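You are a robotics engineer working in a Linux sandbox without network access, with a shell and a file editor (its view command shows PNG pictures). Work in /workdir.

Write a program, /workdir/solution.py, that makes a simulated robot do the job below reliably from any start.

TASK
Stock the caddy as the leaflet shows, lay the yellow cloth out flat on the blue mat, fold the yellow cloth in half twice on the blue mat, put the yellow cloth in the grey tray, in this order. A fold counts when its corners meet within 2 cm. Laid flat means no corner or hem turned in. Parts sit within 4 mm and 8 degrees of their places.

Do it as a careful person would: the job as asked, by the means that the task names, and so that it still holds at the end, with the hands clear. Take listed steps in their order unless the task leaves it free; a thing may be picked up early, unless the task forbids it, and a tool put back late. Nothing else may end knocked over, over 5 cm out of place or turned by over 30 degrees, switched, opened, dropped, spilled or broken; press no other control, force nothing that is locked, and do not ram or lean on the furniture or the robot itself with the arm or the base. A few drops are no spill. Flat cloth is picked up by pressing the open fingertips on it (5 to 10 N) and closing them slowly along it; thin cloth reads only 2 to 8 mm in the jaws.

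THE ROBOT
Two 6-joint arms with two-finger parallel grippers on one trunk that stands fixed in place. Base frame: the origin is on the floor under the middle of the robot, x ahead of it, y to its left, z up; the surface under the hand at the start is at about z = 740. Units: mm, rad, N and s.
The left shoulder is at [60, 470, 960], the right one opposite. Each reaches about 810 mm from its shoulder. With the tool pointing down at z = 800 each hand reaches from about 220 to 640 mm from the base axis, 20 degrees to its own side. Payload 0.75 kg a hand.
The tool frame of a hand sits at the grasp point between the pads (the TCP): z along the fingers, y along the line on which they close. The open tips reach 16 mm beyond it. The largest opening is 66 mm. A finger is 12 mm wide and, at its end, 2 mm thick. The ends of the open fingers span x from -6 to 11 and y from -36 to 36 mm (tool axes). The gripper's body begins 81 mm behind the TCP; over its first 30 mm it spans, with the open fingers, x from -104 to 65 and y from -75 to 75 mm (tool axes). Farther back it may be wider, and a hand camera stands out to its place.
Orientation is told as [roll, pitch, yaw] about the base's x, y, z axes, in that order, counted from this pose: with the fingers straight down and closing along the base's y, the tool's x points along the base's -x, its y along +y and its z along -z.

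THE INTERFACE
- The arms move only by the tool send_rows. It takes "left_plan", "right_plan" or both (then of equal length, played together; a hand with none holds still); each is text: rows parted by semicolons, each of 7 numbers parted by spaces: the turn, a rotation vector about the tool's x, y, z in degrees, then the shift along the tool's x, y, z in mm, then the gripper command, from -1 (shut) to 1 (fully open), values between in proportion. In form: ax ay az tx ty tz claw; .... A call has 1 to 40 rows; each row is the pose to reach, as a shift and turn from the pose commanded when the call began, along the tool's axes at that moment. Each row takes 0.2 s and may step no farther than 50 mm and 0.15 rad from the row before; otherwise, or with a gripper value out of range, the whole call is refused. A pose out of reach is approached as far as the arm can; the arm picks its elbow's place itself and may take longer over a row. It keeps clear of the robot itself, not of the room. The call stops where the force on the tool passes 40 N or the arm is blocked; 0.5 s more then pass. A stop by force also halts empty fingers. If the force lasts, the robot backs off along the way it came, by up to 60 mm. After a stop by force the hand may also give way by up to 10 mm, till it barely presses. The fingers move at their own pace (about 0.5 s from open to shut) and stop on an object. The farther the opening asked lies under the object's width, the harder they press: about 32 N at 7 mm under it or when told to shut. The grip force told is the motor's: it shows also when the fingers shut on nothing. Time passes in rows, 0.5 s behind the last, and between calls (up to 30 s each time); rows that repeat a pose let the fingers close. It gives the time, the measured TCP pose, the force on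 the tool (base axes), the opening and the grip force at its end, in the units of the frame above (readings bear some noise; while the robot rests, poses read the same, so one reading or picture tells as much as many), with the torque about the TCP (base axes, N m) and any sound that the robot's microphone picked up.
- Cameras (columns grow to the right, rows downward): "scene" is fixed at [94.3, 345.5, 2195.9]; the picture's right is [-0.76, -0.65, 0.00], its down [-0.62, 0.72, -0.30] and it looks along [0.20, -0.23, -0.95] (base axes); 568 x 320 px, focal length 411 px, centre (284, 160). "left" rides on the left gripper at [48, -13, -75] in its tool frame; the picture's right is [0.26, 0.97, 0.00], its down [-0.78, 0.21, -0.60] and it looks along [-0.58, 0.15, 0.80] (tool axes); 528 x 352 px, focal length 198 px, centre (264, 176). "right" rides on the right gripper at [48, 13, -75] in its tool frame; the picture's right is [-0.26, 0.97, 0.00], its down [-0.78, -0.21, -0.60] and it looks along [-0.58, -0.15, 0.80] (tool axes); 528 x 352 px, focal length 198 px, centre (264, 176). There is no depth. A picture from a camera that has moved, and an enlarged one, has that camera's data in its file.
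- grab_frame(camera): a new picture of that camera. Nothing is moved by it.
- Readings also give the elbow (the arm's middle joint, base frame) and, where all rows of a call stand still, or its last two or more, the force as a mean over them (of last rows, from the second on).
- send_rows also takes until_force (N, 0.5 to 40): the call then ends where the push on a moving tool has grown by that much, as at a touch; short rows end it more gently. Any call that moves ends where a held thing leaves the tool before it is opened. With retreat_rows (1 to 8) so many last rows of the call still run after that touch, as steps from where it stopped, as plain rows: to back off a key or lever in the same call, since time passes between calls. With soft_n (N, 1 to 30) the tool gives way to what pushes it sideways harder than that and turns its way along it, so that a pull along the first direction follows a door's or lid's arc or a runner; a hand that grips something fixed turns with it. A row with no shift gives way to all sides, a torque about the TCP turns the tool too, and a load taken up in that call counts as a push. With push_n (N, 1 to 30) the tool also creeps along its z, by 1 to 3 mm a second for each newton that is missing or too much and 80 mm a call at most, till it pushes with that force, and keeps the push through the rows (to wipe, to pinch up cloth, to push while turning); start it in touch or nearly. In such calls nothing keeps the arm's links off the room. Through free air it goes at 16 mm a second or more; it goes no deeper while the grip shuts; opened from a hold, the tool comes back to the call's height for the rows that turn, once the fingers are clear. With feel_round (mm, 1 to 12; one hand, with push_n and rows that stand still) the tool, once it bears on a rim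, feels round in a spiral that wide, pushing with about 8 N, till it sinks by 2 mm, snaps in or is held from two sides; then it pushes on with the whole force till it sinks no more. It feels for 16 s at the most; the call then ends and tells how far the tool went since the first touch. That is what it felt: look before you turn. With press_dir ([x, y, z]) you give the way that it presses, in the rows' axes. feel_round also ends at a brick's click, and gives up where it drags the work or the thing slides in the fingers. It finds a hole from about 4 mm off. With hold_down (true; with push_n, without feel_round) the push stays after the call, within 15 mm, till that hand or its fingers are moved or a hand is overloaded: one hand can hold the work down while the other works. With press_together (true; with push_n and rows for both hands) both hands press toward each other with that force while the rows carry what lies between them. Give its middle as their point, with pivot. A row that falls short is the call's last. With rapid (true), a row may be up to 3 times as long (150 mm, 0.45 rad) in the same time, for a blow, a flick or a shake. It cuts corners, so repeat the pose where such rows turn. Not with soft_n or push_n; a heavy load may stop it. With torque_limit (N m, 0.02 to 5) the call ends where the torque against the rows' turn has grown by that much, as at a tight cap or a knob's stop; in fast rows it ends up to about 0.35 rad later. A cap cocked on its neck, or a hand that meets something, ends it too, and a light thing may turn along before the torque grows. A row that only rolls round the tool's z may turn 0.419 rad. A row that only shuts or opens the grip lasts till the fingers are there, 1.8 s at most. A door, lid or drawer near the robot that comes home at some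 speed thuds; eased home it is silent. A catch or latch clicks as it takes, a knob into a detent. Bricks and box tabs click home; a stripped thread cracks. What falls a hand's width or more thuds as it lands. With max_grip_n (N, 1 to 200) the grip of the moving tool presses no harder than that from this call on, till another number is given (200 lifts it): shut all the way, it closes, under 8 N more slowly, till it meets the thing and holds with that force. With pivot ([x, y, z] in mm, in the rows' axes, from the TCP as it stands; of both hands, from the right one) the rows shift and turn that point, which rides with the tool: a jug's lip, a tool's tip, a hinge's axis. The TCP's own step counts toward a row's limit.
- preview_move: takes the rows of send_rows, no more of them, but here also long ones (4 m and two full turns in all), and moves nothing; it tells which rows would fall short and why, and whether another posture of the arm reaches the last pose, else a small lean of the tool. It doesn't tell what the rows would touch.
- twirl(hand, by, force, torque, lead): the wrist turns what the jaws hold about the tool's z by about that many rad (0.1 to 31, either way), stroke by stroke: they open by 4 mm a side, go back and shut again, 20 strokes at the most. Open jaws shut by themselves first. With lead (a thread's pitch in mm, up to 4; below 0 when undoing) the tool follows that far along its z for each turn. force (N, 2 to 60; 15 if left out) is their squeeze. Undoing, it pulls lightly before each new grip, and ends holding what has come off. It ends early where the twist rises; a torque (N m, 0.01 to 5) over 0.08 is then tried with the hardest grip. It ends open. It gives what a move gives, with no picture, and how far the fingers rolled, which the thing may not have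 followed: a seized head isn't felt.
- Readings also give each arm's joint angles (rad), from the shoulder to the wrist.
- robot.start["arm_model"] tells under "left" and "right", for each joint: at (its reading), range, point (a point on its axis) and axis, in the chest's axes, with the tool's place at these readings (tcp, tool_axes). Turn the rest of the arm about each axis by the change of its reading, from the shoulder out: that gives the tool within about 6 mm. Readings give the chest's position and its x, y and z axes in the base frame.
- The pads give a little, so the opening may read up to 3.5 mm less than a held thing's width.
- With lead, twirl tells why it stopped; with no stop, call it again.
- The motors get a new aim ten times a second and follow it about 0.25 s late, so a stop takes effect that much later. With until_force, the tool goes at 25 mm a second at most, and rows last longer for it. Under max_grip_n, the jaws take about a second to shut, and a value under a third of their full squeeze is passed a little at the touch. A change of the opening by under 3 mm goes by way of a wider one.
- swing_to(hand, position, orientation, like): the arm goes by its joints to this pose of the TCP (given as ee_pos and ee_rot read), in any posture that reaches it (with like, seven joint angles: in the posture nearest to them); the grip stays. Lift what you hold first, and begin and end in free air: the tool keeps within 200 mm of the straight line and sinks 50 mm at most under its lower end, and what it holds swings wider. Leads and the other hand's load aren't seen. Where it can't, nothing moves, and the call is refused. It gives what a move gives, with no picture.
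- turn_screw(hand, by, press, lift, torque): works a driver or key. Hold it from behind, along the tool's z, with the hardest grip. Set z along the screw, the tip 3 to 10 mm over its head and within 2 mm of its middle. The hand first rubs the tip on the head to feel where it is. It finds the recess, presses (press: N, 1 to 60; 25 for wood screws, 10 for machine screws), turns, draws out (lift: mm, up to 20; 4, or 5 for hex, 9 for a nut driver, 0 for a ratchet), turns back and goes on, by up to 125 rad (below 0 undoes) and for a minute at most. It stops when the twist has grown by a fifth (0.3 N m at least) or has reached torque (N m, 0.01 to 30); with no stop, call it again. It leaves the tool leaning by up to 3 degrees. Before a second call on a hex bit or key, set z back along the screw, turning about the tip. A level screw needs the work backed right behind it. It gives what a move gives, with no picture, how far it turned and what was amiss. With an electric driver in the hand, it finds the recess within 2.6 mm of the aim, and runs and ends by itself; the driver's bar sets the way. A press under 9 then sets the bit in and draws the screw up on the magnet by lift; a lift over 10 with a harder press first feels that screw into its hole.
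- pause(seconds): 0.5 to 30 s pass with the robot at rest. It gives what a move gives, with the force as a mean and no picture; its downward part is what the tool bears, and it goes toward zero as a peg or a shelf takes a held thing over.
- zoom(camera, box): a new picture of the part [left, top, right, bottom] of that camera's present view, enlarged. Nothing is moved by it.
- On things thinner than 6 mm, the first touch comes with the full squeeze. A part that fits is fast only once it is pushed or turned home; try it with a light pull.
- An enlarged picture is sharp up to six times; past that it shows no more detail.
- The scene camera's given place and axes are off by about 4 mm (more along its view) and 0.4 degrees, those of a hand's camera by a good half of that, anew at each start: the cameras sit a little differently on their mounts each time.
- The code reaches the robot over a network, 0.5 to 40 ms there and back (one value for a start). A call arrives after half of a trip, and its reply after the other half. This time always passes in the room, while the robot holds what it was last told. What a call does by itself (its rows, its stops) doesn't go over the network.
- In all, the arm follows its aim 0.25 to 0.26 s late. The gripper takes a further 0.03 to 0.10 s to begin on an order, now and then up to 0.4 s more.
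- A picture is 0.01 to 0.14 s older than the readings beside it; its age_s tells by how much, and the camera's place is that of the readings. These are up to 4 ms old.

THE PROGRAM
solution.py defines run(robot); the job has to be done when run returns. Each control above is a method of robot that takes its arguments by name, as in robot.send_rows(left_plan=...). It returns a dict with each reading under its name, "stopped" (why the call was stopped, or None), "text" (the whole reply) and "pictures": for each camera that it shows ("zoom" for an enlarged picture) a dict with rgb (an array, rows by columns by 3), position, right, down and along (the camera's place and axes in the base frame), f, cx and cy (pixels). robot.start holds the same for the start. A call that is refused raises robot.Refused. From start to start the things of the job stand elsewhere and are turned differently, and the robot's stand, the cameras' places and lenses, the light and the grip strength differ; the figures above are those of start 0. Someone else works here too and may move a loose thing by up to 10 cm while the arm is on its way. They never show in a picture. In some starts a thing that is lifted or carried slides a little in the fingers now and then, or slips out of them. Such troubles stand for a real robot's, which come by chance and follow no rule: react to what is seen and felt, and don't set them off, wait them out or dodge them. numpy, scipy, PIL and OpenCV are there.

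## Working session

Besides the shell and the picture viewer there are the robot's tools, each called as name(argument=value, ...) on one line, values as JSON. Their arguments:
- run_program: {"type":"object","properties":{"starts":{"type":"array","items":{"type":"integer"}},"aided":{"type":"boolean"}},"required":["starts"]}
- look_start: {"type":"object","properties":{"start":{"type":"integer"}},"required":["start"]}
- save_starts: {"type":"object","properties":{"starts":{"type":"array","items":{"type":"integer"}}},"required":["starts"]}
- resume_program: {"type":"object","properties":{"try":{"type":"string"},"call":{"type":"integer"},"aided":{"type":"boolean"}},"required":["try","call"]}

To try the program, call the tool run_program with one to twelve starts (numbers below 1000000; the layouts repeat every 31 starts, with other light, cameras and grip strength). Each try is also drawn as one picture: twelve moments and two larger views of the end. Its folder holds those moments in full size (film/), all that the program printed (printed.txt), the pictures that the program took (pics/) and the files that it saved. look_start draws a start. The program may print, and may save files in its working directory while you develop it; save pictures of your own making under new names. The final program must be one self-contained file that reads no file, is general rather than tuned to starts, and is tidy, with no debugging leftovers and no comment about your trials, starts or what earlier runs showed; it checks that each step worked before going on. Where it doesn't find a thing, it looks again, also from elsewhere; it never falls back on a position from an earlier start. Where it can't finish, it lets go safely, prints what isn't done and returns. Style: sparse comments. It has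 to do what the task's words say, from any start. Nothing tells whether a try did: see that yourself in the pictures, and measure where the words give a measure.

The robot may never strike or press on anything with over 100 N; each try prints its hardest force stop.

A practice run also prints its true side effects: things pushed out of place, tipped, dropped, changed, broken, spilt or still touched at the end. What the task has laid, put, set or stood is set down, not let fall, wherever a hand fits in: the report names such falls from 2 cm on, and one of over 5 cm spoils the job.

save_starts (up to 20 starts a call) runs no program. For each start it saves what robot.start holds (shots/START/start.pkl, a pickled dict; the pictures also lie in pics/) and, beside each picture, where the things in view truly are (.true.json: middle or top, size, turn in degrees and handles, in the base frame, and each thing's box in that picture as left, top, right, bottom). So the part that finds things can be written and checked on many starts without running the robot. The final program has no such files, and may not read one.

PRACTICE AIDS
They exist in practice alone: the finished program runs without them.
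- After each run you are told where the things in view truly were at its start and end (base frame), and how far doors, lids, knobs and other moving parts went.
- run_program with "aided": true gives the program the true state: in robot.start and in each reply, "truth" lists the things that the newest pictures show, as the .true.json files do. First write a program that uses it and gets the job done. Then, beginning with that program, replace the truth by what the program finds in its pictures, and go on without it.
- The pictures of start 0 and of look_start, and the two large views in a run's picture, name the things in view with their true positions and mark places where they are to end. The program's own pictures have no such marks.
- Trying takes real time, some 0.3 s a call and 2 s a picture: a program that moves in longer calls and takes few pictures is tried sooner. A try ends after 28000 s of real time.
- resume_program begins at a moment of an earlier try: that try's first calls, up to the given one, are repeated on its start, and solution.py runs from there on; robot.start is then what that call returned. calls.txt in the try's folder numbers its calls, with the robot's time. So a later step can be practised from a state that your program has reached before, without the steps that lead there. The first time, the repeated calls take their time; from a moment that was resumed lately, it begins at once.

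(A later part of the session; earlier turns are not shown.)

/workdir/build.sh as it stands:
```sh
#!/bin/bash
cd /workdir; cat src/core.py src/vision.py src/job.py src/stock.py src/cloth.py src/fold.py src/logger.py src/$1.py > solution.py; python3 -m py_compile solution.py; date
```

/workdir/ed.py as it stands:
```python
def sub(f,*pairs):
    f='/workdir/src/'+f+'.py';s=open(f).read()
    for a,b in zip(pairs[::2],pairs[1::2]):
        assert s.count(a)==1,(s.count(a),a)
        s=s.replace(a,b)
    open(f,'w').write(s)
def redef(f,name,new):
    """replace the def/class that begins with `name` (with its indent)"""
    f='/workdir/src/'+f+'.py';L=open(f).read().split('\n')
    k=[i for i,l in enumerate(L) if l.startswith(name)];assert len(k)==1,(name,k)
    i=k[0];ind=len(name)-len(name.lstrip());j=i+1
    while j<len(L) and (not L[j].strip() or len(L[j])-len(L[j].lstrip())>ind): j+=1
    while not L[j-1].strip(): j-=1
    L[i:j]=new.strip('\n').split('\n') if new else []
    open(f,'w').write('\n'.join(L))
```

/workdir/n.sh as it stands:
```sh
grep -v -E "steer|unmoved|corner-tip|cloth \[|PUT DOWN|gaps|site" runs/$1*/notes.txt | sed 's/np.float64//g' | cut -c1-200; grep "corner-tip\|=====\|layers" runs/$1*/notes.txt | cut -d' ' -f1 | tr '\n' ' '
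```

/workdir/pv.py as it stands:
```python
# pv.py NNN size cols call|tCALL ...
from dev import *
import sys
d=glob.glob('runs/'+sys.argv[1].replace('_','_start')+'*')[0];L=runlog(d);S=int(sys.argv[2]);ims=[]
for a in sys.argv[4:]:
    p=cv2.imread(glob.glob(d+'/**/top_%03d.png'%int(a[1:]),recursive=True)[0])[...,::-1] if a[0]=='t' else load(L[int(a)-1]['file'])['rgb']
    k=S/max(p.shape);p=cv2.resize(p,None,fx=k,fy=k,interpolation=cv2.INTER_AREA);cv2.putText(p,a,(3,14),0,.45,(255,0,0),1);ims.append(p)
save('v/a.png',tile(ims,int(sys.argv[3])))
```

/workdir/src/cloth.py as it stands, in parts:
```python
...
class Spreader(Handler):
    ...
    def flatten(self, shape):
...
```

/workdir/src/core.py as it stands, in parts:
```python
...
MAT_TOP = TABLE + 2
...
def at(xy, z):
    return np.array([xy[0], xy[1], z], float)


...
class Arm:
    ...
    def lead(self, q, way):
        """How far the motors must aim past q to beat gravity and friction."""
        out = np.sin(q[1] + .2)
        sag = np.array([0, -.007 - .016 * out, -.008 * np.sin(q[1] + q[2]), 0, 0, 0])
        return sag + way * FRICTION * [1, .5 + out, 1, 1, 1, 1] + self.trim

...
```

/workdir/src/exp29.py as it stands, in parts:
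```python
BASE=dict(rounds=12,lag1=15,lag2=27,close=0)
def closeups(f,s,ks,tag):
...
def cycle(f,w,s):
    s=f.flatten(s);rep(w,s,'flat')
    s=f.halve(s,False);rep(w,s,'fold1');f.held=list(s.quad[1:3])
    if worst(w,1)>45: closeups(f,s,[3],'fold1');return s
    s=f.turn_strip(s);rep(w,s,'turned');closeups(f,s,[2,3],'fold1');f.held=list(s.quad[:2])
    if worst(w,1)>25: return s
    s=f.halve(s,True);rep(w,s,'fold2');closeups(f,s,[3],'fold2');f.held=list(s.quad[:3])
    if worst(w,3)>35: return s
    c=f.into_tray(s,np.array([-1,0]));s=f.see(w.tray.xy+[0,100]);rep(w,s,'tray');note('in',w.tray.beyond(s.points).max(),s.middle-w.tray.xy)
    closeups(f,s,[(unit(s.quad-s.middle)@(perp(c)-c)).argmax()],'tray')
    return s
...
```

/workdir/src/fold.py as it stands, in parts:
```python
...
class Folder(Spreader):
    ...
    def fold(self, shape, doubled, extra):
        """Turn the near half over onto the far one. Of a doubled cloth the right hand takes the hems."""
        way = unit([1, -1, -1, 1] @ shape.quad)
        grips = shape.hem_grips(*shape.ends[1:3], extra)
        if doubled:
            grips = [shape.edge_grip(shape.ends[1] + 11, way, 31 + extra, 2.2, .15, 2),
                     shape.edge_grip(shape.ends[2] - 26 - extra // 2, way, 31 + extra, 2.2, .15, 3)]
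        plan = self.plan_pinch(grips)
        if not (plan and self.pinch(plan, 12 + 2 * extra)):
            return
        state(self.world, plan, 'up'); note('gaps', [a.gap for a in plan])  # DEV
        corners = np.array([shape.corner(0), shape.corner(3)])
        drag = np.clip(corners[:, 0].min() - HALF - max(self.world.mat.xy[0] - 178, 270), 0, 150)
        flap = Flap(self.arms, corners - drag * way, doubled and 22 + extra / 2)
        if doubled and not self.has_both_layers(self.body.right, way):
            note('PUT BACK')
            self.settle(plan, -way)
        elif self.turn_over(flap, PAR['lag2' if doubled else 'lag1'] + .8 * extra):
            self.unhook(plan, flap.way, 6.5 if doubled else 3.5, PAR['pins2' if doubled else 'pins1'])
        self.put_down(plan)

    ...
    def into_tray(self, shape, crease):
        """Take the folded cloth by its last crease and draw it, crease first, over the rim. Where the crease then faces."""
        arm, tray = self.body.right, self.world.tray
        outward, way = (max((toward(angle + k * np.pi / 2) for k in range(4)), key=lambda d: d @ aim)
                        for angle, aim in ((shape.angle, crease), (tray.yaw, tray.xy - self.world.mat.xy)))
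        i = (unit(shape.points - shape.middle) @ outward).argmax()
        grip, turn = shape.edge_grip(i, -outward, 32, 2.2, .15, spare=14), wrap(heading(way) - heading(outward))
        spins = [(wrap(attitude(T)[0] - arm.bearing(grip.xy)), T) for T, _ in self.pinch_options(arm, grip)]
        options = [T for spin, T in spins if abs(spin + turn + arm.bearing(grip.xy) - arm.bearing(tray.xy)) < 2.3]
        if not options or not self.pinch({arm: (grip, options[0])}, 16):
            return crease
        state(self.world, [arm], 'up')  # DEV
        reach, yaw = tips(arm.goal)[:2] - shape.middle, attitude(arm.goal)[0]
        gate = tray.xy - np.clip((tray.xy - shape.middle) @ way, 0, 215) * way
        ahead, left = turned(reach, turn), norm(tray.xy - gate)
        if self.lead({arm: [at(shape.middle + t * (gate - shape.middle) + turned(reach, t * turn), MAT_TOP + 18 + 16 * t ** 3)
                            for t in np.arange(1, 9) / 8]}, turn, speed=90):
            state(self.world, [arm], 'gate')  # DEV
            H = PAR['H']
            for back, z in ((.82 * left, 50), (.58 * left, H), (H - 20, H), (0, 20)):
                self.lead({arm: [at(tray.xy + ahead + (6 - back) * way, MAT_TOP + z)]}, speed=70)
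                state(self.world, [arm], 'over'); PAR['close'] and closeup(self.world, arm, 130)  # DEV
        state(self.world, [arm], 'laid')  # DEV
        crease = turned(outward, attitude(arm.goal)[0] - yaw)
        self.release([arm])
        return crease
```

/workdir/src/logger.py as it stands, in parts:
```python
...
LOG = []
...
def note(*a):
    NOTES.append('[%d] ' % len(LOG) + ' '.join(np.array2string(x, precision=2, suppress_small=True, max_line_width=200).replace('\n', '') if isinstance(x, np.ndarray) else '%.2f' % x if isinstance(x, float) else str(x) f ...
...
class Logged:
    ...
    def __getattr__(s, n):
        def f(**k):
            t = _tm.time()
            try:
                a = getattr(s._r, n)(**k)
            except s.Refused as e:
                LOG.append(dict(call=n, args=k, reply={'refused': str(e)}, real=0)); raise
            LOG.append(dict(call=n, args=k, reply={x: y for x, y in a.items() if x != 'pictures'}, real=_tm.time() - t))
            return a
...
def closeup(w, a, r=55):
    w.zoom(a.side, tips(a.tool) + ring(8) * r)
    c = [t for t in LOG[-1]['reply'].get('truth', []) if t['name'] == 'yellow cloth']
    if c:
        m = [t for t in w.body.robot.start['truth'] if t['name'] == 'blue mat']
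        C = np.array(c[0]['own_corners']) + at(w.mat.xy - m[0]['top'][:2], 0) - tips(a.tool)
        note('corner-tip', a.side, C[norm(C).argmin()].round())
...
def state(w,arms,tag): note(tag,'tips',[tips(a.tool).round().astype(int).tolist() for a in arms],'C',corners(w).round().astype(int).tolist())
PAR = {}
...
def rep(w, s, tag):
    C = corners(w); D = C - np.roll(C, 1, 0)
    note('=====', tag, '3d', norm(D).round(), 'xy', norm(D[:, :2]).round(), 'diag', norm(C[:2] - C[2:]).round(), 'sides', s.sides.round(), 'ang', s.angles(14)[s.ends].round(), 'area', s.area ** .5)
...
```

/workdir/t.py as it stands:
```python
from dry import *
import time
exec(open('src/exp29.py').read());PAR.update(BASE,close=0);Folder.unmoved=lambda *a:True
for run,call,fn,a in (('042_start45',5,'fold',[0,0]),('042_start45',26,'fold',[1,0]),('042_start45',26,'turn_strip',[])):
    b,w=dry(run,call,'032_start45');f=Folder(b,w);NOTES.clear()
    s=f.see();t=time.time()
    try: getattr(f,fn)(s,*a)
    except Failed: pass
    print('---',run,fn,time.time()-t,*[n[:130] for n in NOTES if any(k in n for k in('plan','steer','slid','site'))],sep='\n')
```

```bash
cd /workdir; python fa.py 102 12t; bash n.sh 102 | grep -v "corner " | sed -n '/turned/,$p' | grep -v "^ "
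```

```text
[39] ===== turned 3d [280.   8. 258.  22.] xy [280.   7. 257.  21.] diag [259. 278.] sides [285. 125. 284. 124.] ang [117. 107. 129.  99.] area 197.93
[39] plan 16.22 [('left', [323.0, 46.0], -8, 28, 40), ('right', [328.0, -42.0], 0, 3, 40)]
[46] CUT stopped in row 4 (left hand): the force on the tool passed its limit at 40 N (the readings are from after the stop); the commanded pose is now the measured one
[46] STOPPED stopped in row 4 (left hand): the force on the tool passed its limit at 40 N (the readings are from after the stop); the commanded pose is now the measured one
[47] nipped [9.0, 6.4] [[-3.0, -2.0, 3.0], [-0.0, 0.0, 2.0]] [[-0.0, 0.0, 2.0], [0.0, -1.0, 3.0]]
[48] up tips [[322, 42, 778], [331, -37, 775]] C [[582, -55, 743], [580, -48, 745], [346, -59, 781], [333, -53, 788]]
[49] layers 2.20 136 479 480
[49] PUT BACK
[54] plan 13.17 [('left', [304.0, 55.0], -8, 22, 40), ('right', [314.0, -51.0], 8, 3, 40)]
[61] nipped [3.1, 2.2] [[11.0, -4.0, 3.0], [13.0, 5.0, 1.0]] [[-4.0, 1.0, 14.0], [-4.0, -4.0, 18.0]]
[62] up tips [[324, 58, 768], [333, -49, 762]] C [[575, -51, 743], [573, -43, 747], [344, -65, 784], [334, -46, 781]]
[63] layers 2.00 0 482 482
[64] mid tips [[275, 58, 865], [280, -50, 868]] C [[465, -75, 743], [463, -68, 745], [293, -66, 890], [282, -47, 888]]
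[67] mid tips [[380, 58, 828], [376, -50, 827]] C [[465, -75, 743], [463, -68, 745], [392, -65, 847], [381, -47, 846]]
[70] mid tips [[414, 56, 792], [408, -51, 791]] C [[465, -75, 743], [463, -68, 745], [425, -66, 809], [414, -47, 810]]
[73] mid tips [[437, 55, 767], [434, -52, 767]] C [[465, -75, 743], [465, -67, 746], [450, -73, 780], [443, -52, 785]]
[74] let go tips [[436, 54, 794], [431, -49, 794]] C [[465, -75, 743], [465, -69, 746], [439, -59, 789], [448, -42, 782]]
[78] dabbed tips [[447, 55, 791], [444, -55, 792]] C [[457, -80, 743], [463, -77, 743], [460, -82, 743], [467, -63, 749]]
[82] ===== fold2 3d [21.  7.  6. 21.] xy [20.  7.  6. 20.] diag [ 4. 16.] sides [126. 140. 137. 139.] ang [124. 128.  96. 120.] area 142.30
[88] nipped [6.8] [[15.0, 2.0, 2.0]] [[-7.0, -6.0, 18.0]]
[89] up tips [[366, -4, 764]] C [[468, -65, 743], [475, -61, 743], [475, -67, 743], [480, -45, 749]]
[90] gate tips [[415, -201, 775]] C [[478, -99, 743], [475, -92, 743], [480, -92, 743], [460, -88, 750]]
[91] over tips [[415, -245, 790]] C [[476, -150, 743], [472, -144, 743], [478, -143, 743], [457, -140, 750]]
[93] over tips [[416, -296, 825]] C [[479, -220, 743], [477, -215, 743], [483, -215, 743], [461, -211, 746]]
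[95] over tips [[415, -355, 826]] C [[481, -291, 745], [478, -284, 745], [487, -289, 745], [465, -285, 751]]
[97] over tips [[416, -420, 763]] C [[478, -309, 745], [475, -303, 745], [483, -307, 745], [462, -304, 751]]
[98] laid tips [[416, -420, 763]] C [[478, -309, 745], [475, -303, 745], [483, -307, 745], [462, -304, 751]]
[102] ===== tray 3d [18.  6.  9. 22.] xy [16.  6.  9. 21.] diag [ 5. 14.] sides [145. 143. 134. 136.] ang [138. 107. 130. 138.] area 150.79
[102] in -14.44 [  0.02 -12.83]
[102] flaw 189.31 [145. 143. 134. 136.] [ 9.  6.  6. 22.] over 225.50 [ -41. -377.]
[102] moves [(0.04, 'tip', 0), (0.03, 'tip', 0), (0.03, 'tip', 0)] [1.0, 1.0, 1.0, 0.7]
[108] nipped [5.3] [[0.0, -1.0, 1.0]] [[1.0, 0.0, 23.0]]
[109] DO tip
[111] shake 1 None
[117] Traceback (most recent call last):
<run_path>.Failed: the cloth could not be laid flat

[117] real 568.01 cpu 28.11
[27] [39] [49] [63] [75] [76] [79] [80] [82] [92] [94] [96] [98] [102] Traceback (most recent call last):
  File "/workdir/fa.py", line 9, in <module>
    kind=l[6:11].strip();b=max(i for i in range(e) if N[i].startswith('====='));call=raw[e].split(']')[0][1:]
                           ~~~^^^^^^^^^^^^^^^^^^^^^^^^^^^^^^^^^^^^^^^^^^^^^^^^^
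ValueError: max() iterable argument is empty
```

```bash
cd /workdir && sed -i "s/b=max(i for i in range(e) if N\[i\].startswith('====='));call/b=max([0]+[i for i in range(e) if N[i].startswith('=====')]);call/" fa.py; python fa.py 102 12; python pv.py 102 400 4 75 76 80 t82 94 96 98 t102
```

```text
125 27 F1 | tip -50,-26 Bmv  12,  2   4, -9 T-B -54, -4 >  -9,  3 z 0/ 7 | tip -25, 21 Bmv  -3,  1   0,-10 T-B -37,  5 >   6, 20 z11/16
125 82 F2 T2-B2  13, -4 B2-tip -32,-10 | tip -32, 22 Bmv  -9, -5 | go -26, 15 -18, 33 | T1 T2 B2   6,  3   3, -2  10, 17 z [1 1 1 7]
```

View /workdir/v/a.png

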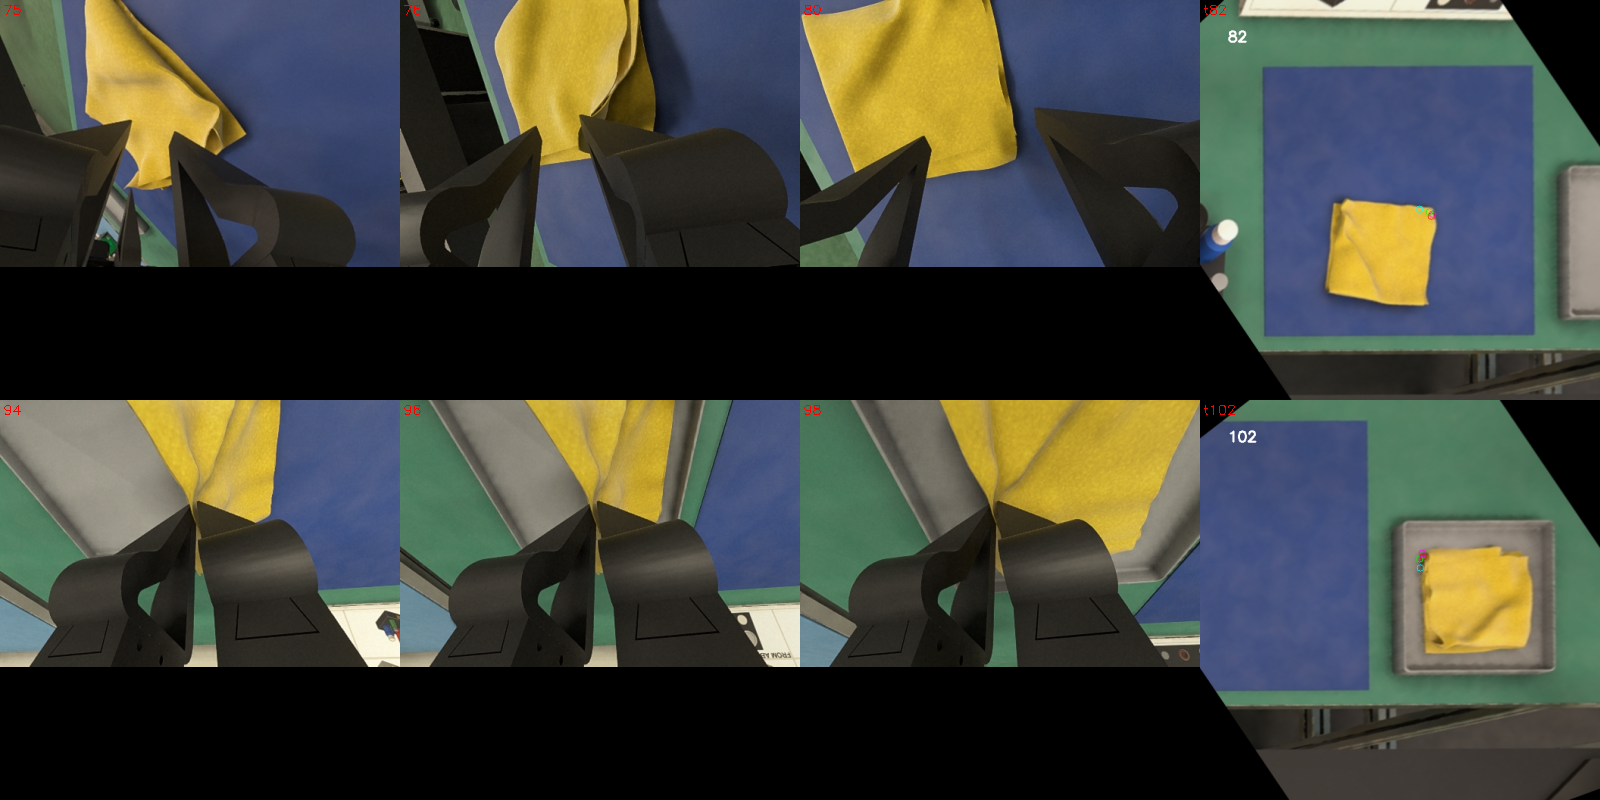

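```bash
cd /workdir && cat > e.py <<'E'
from ed import *
sub('fold','2.2, .15, 2),','2.2, .15, 3),','2.2, .15, 3)]','2.2, .15, 2)]',
'''            H = PAR['H']
            for back, z in ((.82 * left, 50), (.58 * left, H), (H - 20, H), (0, 20)):
                self.lead({arm: [at(tray.xy + ahead + (6 - back) * way, MAT_TOP + z)]}, speed=70)
                state(self.world, [arm], 'over'); PAR['close'] and closeup(self.world, arm, 130)  # DEV
''','''            self.lead({arm: [at(tray.xy + ahead - back * way, MAT_TOP + z)
                             for back, z in ((.8 * left, 50), (.55 * left, 85), (60, 85), (-3, 20))]}, speed=70)
''')
sub('logger','''            t = _tm.time()
            try:
                a =''','''            t = _tm.time()
            if LOG and LOG[-1]['reply'].get('time_s', 0) > PAR.get('tmax', 1e9) and n == 'zoom': raise TimeoutError
            try:
                a =''')
sub('exp29','lag1=15,lag2=27,close=0','lag1=8,lag2=12,close=0,pins2=(55,22),tmax=1100',"s=f.flatten(s);rep(w,s,'flat')","s=f.flatten(s);rep(w,s,'flat');PAR['pins1']=[(22,),(55,22)][int(s.area)%2];note('DO','pins%d'%len(PAR['pins1']))",'<700','<820')
E
python e.py; ./build.sh exp29; python t.py 2>&1 | tail -2
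```

```text
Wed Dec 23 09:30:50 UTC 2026
                                                         ~~~^^^^^^^^^^^^^^^^^^^^^^^^^^^^^^^^^
KeyError: 'pins1'
```

```bash
cd /workdir && sed -i 's/close=0,pins2/close=0,pins1=(22,),pins2/' src/exp29.py; ./build.sh exp29; python t.py 2>&1 | tail -1
```

```text
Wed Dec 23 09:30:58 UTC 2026
[0] slid right [0 0 0] [ -4.4   -5.43 -12.36]
```

run_program(starts=[159,160,161,162,163,164,165,166,167,168,169,173], aided=true)

```text
start 159: the program ran to its end; ended at 1130 s after 589 calls; force stops 0; side effects: none; picture: runs/103_start159/film.png
truly, at the start (base frame, mm): cleaning caddy middle [374.0, 337.0, 757.0], turned 165.0 degrees; alcohol dispenser middle [565.0, 371.0, 789.0], turned 138.0 degrees; flux remover can middle [499.0, 73.0, 804.0], turned -145.0 degrees; lacquer bottle middle [665.0, 427.0, 786.0], turned 6.0 degrees; swab tube middle [592.0, 122.0, 794.0], turned 33.0 degrees; flux bottle middle [512.0, 468.0, 790.0], turned 99.0 degrees; solder tube middle [377.0, 516.0, 780.0], turned 145.0 degrees; yellow cloth middle [623.0, -309.0, 756.0], its own corners [[560.0, -326.0, 740.0], [611.0, -393.0, 744.0], [731.0, -256.0, 741.0], [582.0, -265.0, 744.0]], 27% lying open; blue mat top [425.0, 10.0, 742.0], turned -90.0 degrees; clean tray top [358.0, -325.0, 744.0], turned -90.0 degrees; grey tray middle [358.0, -325.0, 750.0], turned -90.0 degrees; leaflet middle [784.0, 114.0, 873.0], turned -83.0 degrees
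truly, at the end (base frame, mm): cleaning caddy middle [374.0, 337.0, 757.0], turned 165.0 degrees; alcohol dispenser middle [426.0, 295.0, 794.0], turned 123.0 degrees; flux remover can middle [361.0, 311.0, 807.0], turned -131.0 degrees; lacquer bottle middle [303.0, 326.0, 791.0], turned -6.0 degrees; swab tube middle [443.0, 357.0, 797.0], turned -11.0 degrees; flux bottle middle [377.0, 371.0, 795.0], turned -8.0 degrees; solder tube middle [320.0, 387.0, 785.0], turned 118.0 degrees; yellow cloth middle [412.0, -9.0, 747.0], its own corners [[508.0, 144.0, 744.0], [301.0, 104.0, 743.0], [327.0, -141.0, 743.0], [513.0, -92.0, 755.0]], 77% lying open; blue mat top [425.0, 10.0, 742.0], turned -90.0 degrees; clean tray top [358.0, -325.0, 744.0], turned -90.0 degrees; grey tray middle [358.0, -325.0, 750.0], turned -90.0 degrees
TimeoutError

start 160: the program ran to its end; ended at 43 s after 23 calls; force stops 0; side effects: none; picture: runs/103_start160/film.png
truly, at the start (base frame, mm): cleaning caddy middle [367.0, 436.0, 757.0], turned 53.0 degrees; alcohol dispenser middle [705.0, 297.0, 789.0], turned 32.0 degrees; flux remover can middle [502.0, 52.0, 804.0], turned 62.0 degrees; lacquer bottle middle [544.0, 485.0, 786.0], turned -158.0 degrees; swab tube middle [477.0, 256.0, 792.0], turned -101.0 degrees; flux bottle middle [316.0, 139.0, 792.0], turned 50.0 degrees; solder tube middle [364.0, 266.0, 780.0], turned 18.0 degrees; yellow cloth middle [591.0, -340.0, 755.0], its own corners [[544.0, -354.0, 741.0], [600.0, -426.0, 754.0], [704.0, -302.0, 741.0], [555.0, -282.0, 741.0]], 26% lying open; blue mat top [425.0, 10.0, 742.0], turned -90.0 degrees; clean tray top [358.0, -325.0, 744.0], turned -90.0 degrees; grey tray middle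 [358.0, -325.0, 750.0], turned -90.0 degrees
truly, at the end (base frame, mm): cleaning caddy middle [367.0, 436.0, 757.0], turned 53.0 degrees; alcohol dispenser middle [770.0, 274.0, 789.0], turned 36.0 degrees; flux remover can middle [502.0, 52.0, 804.0], turned 62.0 degrees; lacquer bottle middle [544.0, 485.0, 786.0], turned -158.0 degrees; swab tube middle [477.0, 256.0, 792.0], turned -101.0 degrees; flux bottle middle [316.0, 139.0, 792.0], turned 50.0 degrees; solder tube middle [364.0, 266.0, 780.0], turned 18.0 degrees; yellow cloth middle [591.0, -340.0, 755.0], its own corners [[544.0, -354.0, 741.0], [600.0, -426.0, 754.0], [704.0, -302.0, 741.0], [555.0, -282.0, 741.0]], 26% lying open; blue mat top [425.0, 10.0, 742.0], turned -90.0 degrees; clean tray top [358.0, -325.0, 744.0], turned -90.0 degrees; leaflet middle [777.0, 9.0, 873.0], turned -90.0 degrees; grey tray middle [358.0, -325.0, 750.0], turned -90.0 degrees
<run_path>.Failed: the hand cannot get at the alcohol dispenser

start 161: the program ran to its end; ended at 1059 s after 545 calls; force stops 0; side effects: none; picture: runs/103_start161/film.png
truly, at the start (base frame, mm): cleaning caddy middle [384.0, 315.0, 757.0], turned 178.0 degrees; alcohol dispenser middle [609.0, 276.0, 789.0], turned 121.0 degrees; flux remover can middle [727.0, 336.0, 802.0], turned -114.0 degrees; lacquer bottle middle [476.0, 53.0, 788.0], turned 116.0 degrees; swab tube middle [520.0, 231.0, 792.0], turned 147.0 degrees; flux bottle middle [282.0, 458.0, 790.0], turned -61.0 degrees; solder tube middle [268.0, 64.0, 782.0], turned -11.0 degrees; yellow cloth middle [624.0, -412.0, 756.0], its own corners [[578.0, -443.0, 741.0], [622.0, -503.0, 754.0], [723.0, -363.0, 741.0], [593.0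, -348.0, 741.0]], 31% lying open; blue mat top [425.0, -40.0, 742.0], turned -90.0 degrees; clean tray top [358.0, -375.0, 744.0], turned -90.0 degrees; grey tray middle [358.0, -375.0, 750.0], turned -90.0 degrees
truly, at the end (base frame, mm): cleaning caddy middle [385.0, 315.0, 757.0], turned 178.0 degrees; alcohol dispenser middle [445.0, 285.0, 794.0], turned 115.0 degrees; flux remover can middle [377.0, 286.0, 807.0], turned -73.0 degrees; lacquer bottle middle [318.0, 289.0, 791.0], turned 141.0 degrees; swab tube middle [446.0, 348.0, 797.0], turned 97.0 degrees; flux bottle middle [380.0, 350.0, 795.0], turned 26.0 degrees; solder tube middle [320.0, 352.0, 785.0], turned -33.0 degrees; yellow cloth middle [439.0, -9.0, 745.0], its own corners [[308.0, -76.0, 754.0], [581.0, -49.0, 751.0], [585.0, -75.0, 745.0], [310.0, -93.0, 756.0]], 53% lying open; blue mat top [425.0, -40.0, 742.0], turned -90.0 degrees; leaflet middle [812.0, -52.0, 873.0], turned -89.0 degrees; grey tray middle [358.0, -375.0, 750.0], turned -90.0 degrees

start 162: the program ran to its end; ended at 1124 s after 577 calls; force stops 0; side effects: none; picture: runs/103_start162/film.png
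truly, at the start (base frame, mm): cleaning caddy middle [359.0, 316.0, 757.0], turned -87.0 degrees; alcohol dispenser middle [547.0, 471.0, 789.0], turned -64.0 degrees; flux remover can middle [554.0, 378.0, 802.0], turned -152.0 degrees; lacquer bottle middle [420.0, 73.0, 788.0], turned 95.0 degrees; swab tube middle [459.0, 458.0, 792.0], turned 124.0 degrees; flux bottle middle [657.0, 245.0, 790.0], turned -150.0 degrees; solder tube middle [531.0, 150.0, 782.0], turned 100.0 degrees; yellow cloth middle [631.0, -414.0, 756.0], its own corners [[585.0, -442.0, 741.0], [670.0, -465.0, 741.0], [722.0, -345.0, 741.0], [572.0, -383.0, 743.0]], 27% lying open; blue mat top [475.0, -40.0, 742.0], turned -90.0 degrees; clean tray top [408.0, -375.0, 744.0], turned -90.0 degrees; grey tray middle [408.0, -375.0, 750.0], turned -90.0 degrees
truly, at the end (base frame, mm): cleaning caddy middle [358.0, 316.0, 757.0], turned -87.0 degrees; alcohol dispenser middle [382.0, 377.0, 794.0], turned -126.0 degrees; flux remover can middle [387.0, 310.0, 807.0], turned 163.0 degrees; lacquer bottle middle [389.0, 252.0, 791.0], turned -131.0 degrees; swab tube middle [318.0, 374.0, 797.0], turned 105.0 degrees; flux bottle middle [324.0, 307.0, 795.0], turned -87.0 degrees; solder tube middle [327.0, 249.0, 785.0], turned 125.0 degrees; yellow cloth middle [403.0, -75.0, 745.0], its own corners [[477.0, -210.0, 743.0], [473.0, -199.0, 748.0], [452.0, 73.0, 749.0], [461.0, 62.0, 754.0]], 50% lying open; blue mat top [475.0, -40.0, 742.0], turned -90.0 degrees; clean tray top [408.0, -375.0, 744.0], turned -90.0 degrees; grey tray middle [408.0, -375.0, 750.0], turned -90.0 degrees
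TimeoutError

start 163: the program ran to its end; ended at 1148 s after 592 calls; force stops 1, the hardest at 44 N; side effects: none; picture: runs/103_start163/film.png
truly, at the start (base frame, mm): cleaning caddy middle [336.0, 476.0, 757.0], turned 92.0 degrees; alcohol dispenser middle [316.0, 318.0, 789.0], turned -122.0 degrees; flux remover can middle [595.0, 546.0, 802.0], turned 164.0 degrees; lacquer bottle middle [344.0, 172.0, 788.0], turned -24.0 degrees; swab tube middle [516.0, 437.0, 792.0], turned 65.0 degrees; flux bottle middle [462.0, 361.0, 790.0], turned 146.0 degrees; solder tube middle [607.0, 359.0, 780.0], turned -56.0 degrees; yellow cloth middle [604.0, -287.0, 756.0], its own corners [[571.0, -327.0, 741.0], [630.0, -373.0, 752.0], [687.0, -197.0, 741.0], [544.0, -255.0, 741.0]], 27% lying open; blue mat top [425.0, 60.0, 742.0], turned -90.0 degrees; clean tray top [358.0, -275.0, 744.0], turned -90.0 degrees; grey tray middle [358.0, -275.0, 750.0], turned -90.0 degrees
truly, at the end (base frame, mm): cleaning caddy middle [336.0, 476.0, 757.0], turned 92.0 degrees; alcohol dispenser middle [313.0, 414.0, 794.0], turned -103.0 degrees; lacquer bottle middle [306.0, 541.0, 791.0], turned -65.0 degrees; swab tube middle [375.0, 416.0, 797.0], turned 59.0 degrees; solder tube middle [369.0, 543.0, 785.0], turned -46.0 degrees; yellow cloth middle [371.0, 27.0, 744.0], its own corners [[429.0, -114.0, 757.0], [432.0, 158.0, 758.0], [442.0, 163.0, 745.0], [434.0, -116.0, 747.0]], 50% lying open; blue mat top [425.0, 60.0, 742.0], turned -90.0 degrees; clean tray top [358.0, -275.0, 744.0], turned -90.0 degrees; grey tray middle [358.0, -275.0, 750.0], turned -90.0 degrees
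TimeoutError

start 164: the program ran to its end; ended at 928 s after 510 calls; force stops 0; side effects: none; picture: runs/103_start164/film.png
truly, at the start (base frame, mm): cleaning caddy middle [401.0, 291.0, 757.0], turned -92.0 degrees; alcohol dispenser middle [396.0, 68.0, 791.0], turned 51.0 degrees; flux remover can middle [572.0, 153.0, 804.0], turned -66.0 degrees; lacquer bottle middle [513.0, 280.0, 786.0], turned -71.0 degrees; swab tube middle [672.0, 216.0, 792.0], turned -172.0 degrees; flux bottle middle [628.0, 372.0, 790.0], turned 51.0 degrees; solder tube middle [305.0, 337.0, 780.0], turned -164.0 degrees; yellow cloth middle [645.0, -401.0, 755.0], its own corners [[603.0, -435.0, 741.0], [652.0, -484.0, 757.0], [743.0, -327.0, 741.0], [595.0, -361.0, 741.0]], 28% lying open; blue mat top [475.0, -40.0, 742.0], turned -90.0 degrees; grey tray middle [408.0, -375.0, 750.0], turned -90.0 degrees
truly, at the end (base frame, mm): cleaning caddy middle [402.0, 291.0, 757.0], turned -92.0 degrees; alcohol dispenser middle [430.0, 349.0, 794.0], turned 83.0 degrees; flux remover can middle [430.0, 283.0, 807.0], turned -107.0 degrees; lacquer bottle middle [428.0, 224.0, 791.0], turned 52.0 degrees; swab tube middle [367.0, 353.0, 797.0], turned -127.0 degrees; flux bottle middle [367.0, 284.0, 795.0], turned 59.0 degrees; solder tube middle [365.0, 226.0, 785.0], turned -174.0 degrees; yellow cloth middle [391.0, -10.0, 746.0], its own corners [[468.0, -78.0, 748.0], [341.0, 36.0, 752.0], [464.0, -75.0, 755.0], [468.0, -69.0, 753.0]], 26% lying open; blue mat top [475.0, -40.0, 742.0], turned -90.0 degrees; clean tray top [408.0, -375.0, 744.0], turned -90.0 degrees; grey tray middle [408.0, -375.0, 750.0], turned -90.0 degrees; leaflet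 middle [809.0, -51.0, 873.0], turned -92.0 degrees

start 165: the program ran to its end; ended at 897 s after 513 calls; force stops 1, the hardest at 40 N; side effects: none; picture: runs/103_start165/film.png
truly, at the start (base frame, mm): cleaning caddy middle [376.0, 188.0, 758.0], turned 84.0 degrees; alcohol dispenser middle [496.0, 259.0, 789.0], turned 85.0 degrees; flux remover can middle [465.0, 361.0, 802.0], turned -80.0 degrees; lacquer bottle middle [290.0, 352.0, 786.0], turned -48.0 degrees; swab tube middle [489.0, 48.0, 794.0], turned 156.0 degrees; flux bottle middle [532.0, 374.0, 790.0], turned 36.0 degrees; solder tube middle [670.0, 302.0, 780.0], turned 67.0 degrees; yellow cloth middle [617.0, -385.0, 755.0], its own corners [[570.0, -421.0, 740.0], [638.0, -447.0, 741.0], [705.0, -300.0, 741.0], [569.0, -328.0, 741.0]], 27% lying open; blue mat top [425.0, -40.0, 742.0], turned -90.0 degrees; clean tray top [358.0, -375.0, 744.0], turned -90.0 degrees; grey tray middle [358.0, -375.0, 750.0], turned -90.0 degrees
truly, at the end (base frame, mm): cleaning caddy middle [376.0, 188.0, 758.0], turned 84.0 degrees; alcohol dispenser middle [343.0, 133.0, 796.0], turned 60.0 degrees; flux remover can middle [349.0, 199.0, 809.0], turned -139.0 degrees; lacquer bottle middle [355.0, 258.0, 791.0], turned -118.0 degrees; swab tube middle [406.0, 125.0, 799.0], turned -174.0 degrees; flux bottle middle [412.0, 191.0, 796.0], turned 39.0 degrees; solder tube middle [419.0, 250.0, 786.0], turned -9.0 degrees; yellow cloth middle [382.0, -85.0, 746.0], its own corners [[421.0, -136.0, 764.0], [438.0, -169.0, 745.0], [437.0, -165.0, 757.0], [439.0, -145.0, 762.0]], 27% lying open; blue mat top [425.0, -40.0, 742.0], turned -90.0 degrees; clean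 tray top [358.0, -375.0, 744.0], turned -90.0 degrees; grey tray middle [358.0, -375.0, 750.0], turned -90.0 degrees; leaflet middle [792.0, -20.0, 873.0], turned -90.0 degrees

start 166: the program ran to its end; ended at 1110 s after 584 calls; force stops 0; side effects: none; picture: runs/103_start166/film.png
truly, at the start (base frame, mm): cleaning caddy middle [391.0, 364.0, 757.0], turned 171.0 degrees; alcohol dispenser middle [719.0, 277.0, 789.0], turned -162.0 degrees; flux remover can middle [537.0, 216.0, 802.0], turned 12.0 degrees; lacquer bottle middle [538.0, 428.0, 786.0], turned 158.0 degrees; swab tube middle [422.0, 209.0, 792.0], turned 158.0 degrees; flux bottle middle [644.0, 214.0, 790.0], turned 168.0 degrees; solder tube middle [545.0, 351.0, 780.0], turned 97.0 degrees; yellow cloth middle [622.0, -383.0, 756.0], its own corners [[563.0, -408.0, 741.0], [620.0, -468.0, 752.0], [736.0, -325.0, 741.0], [566.0, -347.0, 742.0]], 27% lying open; blue mat top [475.0, -40.0, 742.0], turned -90.0 degrees; clean tray top [408.0, -375.0, 744.0], turned -90.0 degrees; grey tray middle [408.0, -375.0, 750.0], turned -90.0 degrees
truly, at the end (base frame, mm): cleaning caddy middle [394.0, 363.0, 757.0], turned 171.0 degrees; alcohol dispenser middle [449.0, 327.0, 794.0], turned 165.0 degrees; flux remover can middle [382.0, 336.0, 807.0], turned 18.0 degrees; lacquer bottle middle [324.0, 345.0, 791.0], turned 152.0 degrees; swab tube middle [459.0, 389.0, 797.0], turned 107.0 degrees; flux bottle middle [393.0, 398.0, 795.0], turned 134.0 degrees; solder tube middle [334.0, 407.0, 785.0], turned 23.0 degrees; yellow cloth middle [484.0, -13.0, 753.0], its own corners [[650.0, 44.0, 770.0], [417.0, -1.0, 762.0], [401.0, -110.0, 743.0],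 [437.0, 20.0, 759.0]], 32% lying open; blue mat top [475.0, -40.0, 742.0], turned -90.0 degrees; clean tray top [408.0, -375.0, 744.0], turned -90.0 degrees; grey tray middle [408.0, -375.0, 750.0], turned -90.0 degrees
TimeoutError

start 167: the program ran to its end; ended at 610 s after 394 calls; force stops 3, the hardest at 45 N; side effects: clean tray tipped; clean tray was pushed out of place; picture: runs/103_start167/film.png
truly, at the start (base frame, mm): cleaning caddy middle [408.0, 172.0, 759.0], turned 61.0 degrees; alcohol dispenser middle [322.0, 373.0, 789.0], turned -158.0 degrees; flux remover can middle [603.0, 480.0, 802.0], turned -138.0 degrees; lacquer bottle middle [726.0, 265.0, 786.0], turned 8.0 degrees; swab tube middle [688.0, 184.0, 792.0], turned -128.0 degrees; flux bottle middle [542.0, 198.0, 790.0], turned 88.0 degrees; solder tube middle [591.0, 240.0, 780.0], turned 151.0 degrees; yellow cloth middle [642.0, -370.0, 755.0], its own corners [[601.0, -399.0, 741.0], [667.0, -452.0, 753.0], [727.0, -295.0, 741.0], [583.0, -342.0, 746.0]], 28% lying open; clean tray top [408.0, -375.0, 744.0], turned -90.0 degrees; grey tray middle [408.0, -375.0, 750.0], turned -90.0 degrees
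truly, at the end (base frame, mm): cleaning caddy middle [409.0, 172.0, 759.0], turned 61.0 degrees; alcohol dispenser middle [357.0, 133.0, 796.0], turned 171.0 degrees; flux remover can middle [388.0, 191.0, 809.0], turned 137.0 degrees; swab tube middle [412.0, 101.0, 800.0], turned -104.0 degrees; flux bottle middle [443.0, 161.0, 797.0], turned 49.0 degrees; solder tube middle [472.0, 212.0, 786.0], turned 142.0 degrees; yellow cloth middle [449.0, -78.0, 750.0], its own corners [[301.0, -204.0, 762.0], [534.0, -189.0, 761.0], [541.0, 36.0, 752.0], [354.0, 43.0, 772.0]], 83% lying open; blue mat top [475.0, -40.0, 742.0], turned -90.0 degrees; clean tray top [346.0, -239.0, 757.0], turned -47.0 degrees; grey tray middle [346.0, -239.0, 751.0], turned -47.0 degrees; leaflet middle [845.0, -39.0, 873.0], turned -90.0 degrees
IndexError: list index out of range

start 168: the program ran to its end; ended at 1103 s after 604 calls; force stops 2, the hardest at 40 N; side effects: none; picture: runs/103_start168/film.png
truly, at the start (base frame, mm): cleaning caddy middle [360.0, 319.0, 758.0], turned 120.0 degrees; alcohol dispenser middle [431.0, 597.0, 789.0], turned -103.0 degrees; flux remover can middle [525.0, 367.0, 802.0], turned 30.0 degrees; lacquer bottle middle [596.0, 516.0, 786.0], turned 160.0 degrees; swab tube middle [506.0, 296.0, 792.0], turned 72.0 degrees; flux bottle middle [621.0, 342.0, 790.0], turned 119.0 degrees; solder tube middle [465.0, 464.0, 780.0], turned 126.0 degrees; yellow cloth middle [608.0, -252.0, 756.0], its own corners [[563.0, -282.0, 741.0], [618.0, -332.0, 752.0], [685.0, -167.0, 741.0], [555.0, -216.0, 741.0]], 26% lying open; blue mat top [425.0, 60.0, 742.0], turned -90.0 degrees; clean tray top [358.0, -275.0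, 744.0], turned -90.0 degrees; leaflet middle [772.0, 122.0, 873.0], turned -87.0 degrees; grey tray middle [358.0, -275.0, 750.0], turned -90.0 degrees
truly, at the end (base frame, mm): cleaning caddy middle [360.0, 319.0, 758.0], turned 120.0 degrees; alcohol dispenser middle [368.0, 254.0, 796.0], turned -158.0 degrees; flux remover can middle [333.0, 311.0, 809.0], turned -34.0 degrees; lacquer bottle middle [304.0, 362.0, 792.0], turned 100.0 degrees; swab tube middle [423.0, 286.0, 799.0], turned 111.0 degrees; flux bottle middle [387.0, 343.0, 796.0], turned -159.0 degrees; solder tube middle [358.0, 394.0, 785.0], turned 67.0 degrees; yellow cloth middle [411.0, 54.0, 748.0], its own corners [[286.0, -80.0, 743.0], [518.0, -57.0, 772.0], [529.0, 199.0, 746.0], [311.0, 176.0, 751.0]], 80% lying open; blue mat top [425.0, 60.0, 742.0], turned -90.0 degrees; clean tray top [358.0, -275.0, 744.0], turned -90.0 degrees; grey tray middle [358.0, -275.0, 750.0], turned -90.0 degrees
TimeoutError

start 169: the program ran to its end; ended at 857 s after 494 calls; force stops 9, the hardest at 40 N; side effects: none; picture: runs/103_start169/film.png
truly, at the start (base frame, mm): cleaning caddy middle [335.0, 417.0, 757.0], turned 80.0 degrees; alcohol dispenser middle [383.0, 232.0, 789.0], turned -150.0 degrees; flux remover can middle [557.0, 330.0, 802.0], turned -53.0 degrees; lacquer bottle middle [452.0, 410.0, 786.0], turned -99.0 degrees; swab tube middle [566.0, 34.0, 794.0], turned 178.0 degrees; flux bottle middle [463.0, 266.0, 790.0], turned -80.0 degrees; solder tube middle [603.0, 207.0, 780.0], turned -58.0 degrees; yellow cloth middle [613.0, -384.0, 758.0], its own corners [[575.0, -414.0, 741.0], [633.0, -459.0, 743.0], [700.0, -308.0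, 741.0], [555.0, -353.0, 746.0]], 27% lying open; blue mat top [425.0, -40.0, 742.0], turned -90.0 degrees; clean tray top [358.0, -375.0, 744.0], turned -90.0 degrees; grey tray middle [358.0, -375.0, 750.0], turned -90.0 degrees
truly, at the end (base frame, mm): cleaning caddy middle [335.0, 417.0, 757.0], turned 80.0 degrees; alcohol dispenser middle [300.0, 363.0, 794.0], turned -137.0 degrees; flux remover can middle [310.0, 429.0, 807.0], turned -107.0 degrees; lacquer bottle middle [320.0, 487.0, 791.0], turned 168.0 degrees; swab tube middle [362.0, 350.0, 797.0], turned 48.0 degrees; flux bottle middle [371.0, 417.0, 795.0], turned -48.0 degrees; solder tube middle [382.0, 475.0, 785.0], turned -46.0 degrees; yellow cloth middle [489.0, -121.0, 758.0], its own corners [[396.0, -125.0, 743.0], [474.0, -197.0, 744.0], [509.0, -9.0, 743.0], [444.0, -83.0, 740.0]], 25% lying open; blue mat top [425.0, -40.0, 742.0], turned -90.0 degrees; clean tray top [358.0, -375.0, 744.0], turned -90.0 degrees; grey tray middle [358.0, -375.0, 750.0], turned -90.0 degrees
<run_path>.Failed: the cloth could not be laid flat

start 173: the program ran to its end; ended at 1106 s after 594 calls; force stops 2, the hardest at 40 N; side effects: none; picture: runs/103_start173/film.png
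truly, at the start (base frame, mm): cleaning caddy middle [408.0, 450.0, 757.0], turned -71.0 degrees; alcohol dispenser middle [630.0, 524.0, 789.0], turned -150.0 degrees; flux remover can middle [704.0, 310.0, 802.0], turned -93.0 degrees; lacquer bottle middle [317.0, 261.0, 786.0], turned 11.0 degrees; swab tube middle [417.0, 99.0, 794.0], turned -24.0 degrees; flux bottle middle [531.0, 101.0, 792.0], turned -18.0 degrees; solder tube middle [769.0, 362.0, 780.0], turned -66.0 degrees; yellow cloth middle [599.0, -357.0, 756.0], its own corners [[552.0, -399.0, 740.0], [623.0, -437.0, 750.0], [680.0, -252.0, 741.0], [542.0, -348.0, 746.0]], 27% lying open; blue mat top [425.0, 10.0, 742.0], turned -90.0 degrees; clean tray top [358.0, -325.0, 744.0], turned -90.0 degrees; grey tray middle [358.0, -325.0, 750.0], turned -90.0 degrees
truly, at the end (base frame, mm): cleaning caddy middle [408.0, 450.0, 757.0], turned -71.0 degrees; alcohol dispenser middle [414.0, 515.0, 794.0], turned -148.0 degrees; flux remover can middle [437.0, 452.0, 807.0], turned -127.0 degrees; lacquer bottle middle [456.0, 396.0, 791.0], turned 160.0 degrees; swab tube middle [354.0, 495.0, 797.0], turned 27.0 degrees; flux bottle middle [377.0, 432.0, 795.0], turned 43.0 degrees; solder tube middle [396.0, 377.0, 785.0], turned -76.0 degrees; yellow cloth middle [367.0, -323.0, 749.0], its own corners [[434.0, -252.0, 747.0], [431.0, -256.0, 748.0], [433.0, -257.0, 745.0], [414.0, -256.0, 745.0]], 25% lying open; blue mat top [425.0, 10.0, 742.0], turned -90.0 degrees; clean tray top [358.0, -325.0, 744.0], turned -90.0 degrees; grey tray middle [358.0, -325.0, 750.0], turned -90.0 degrees
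TimeoutError
```

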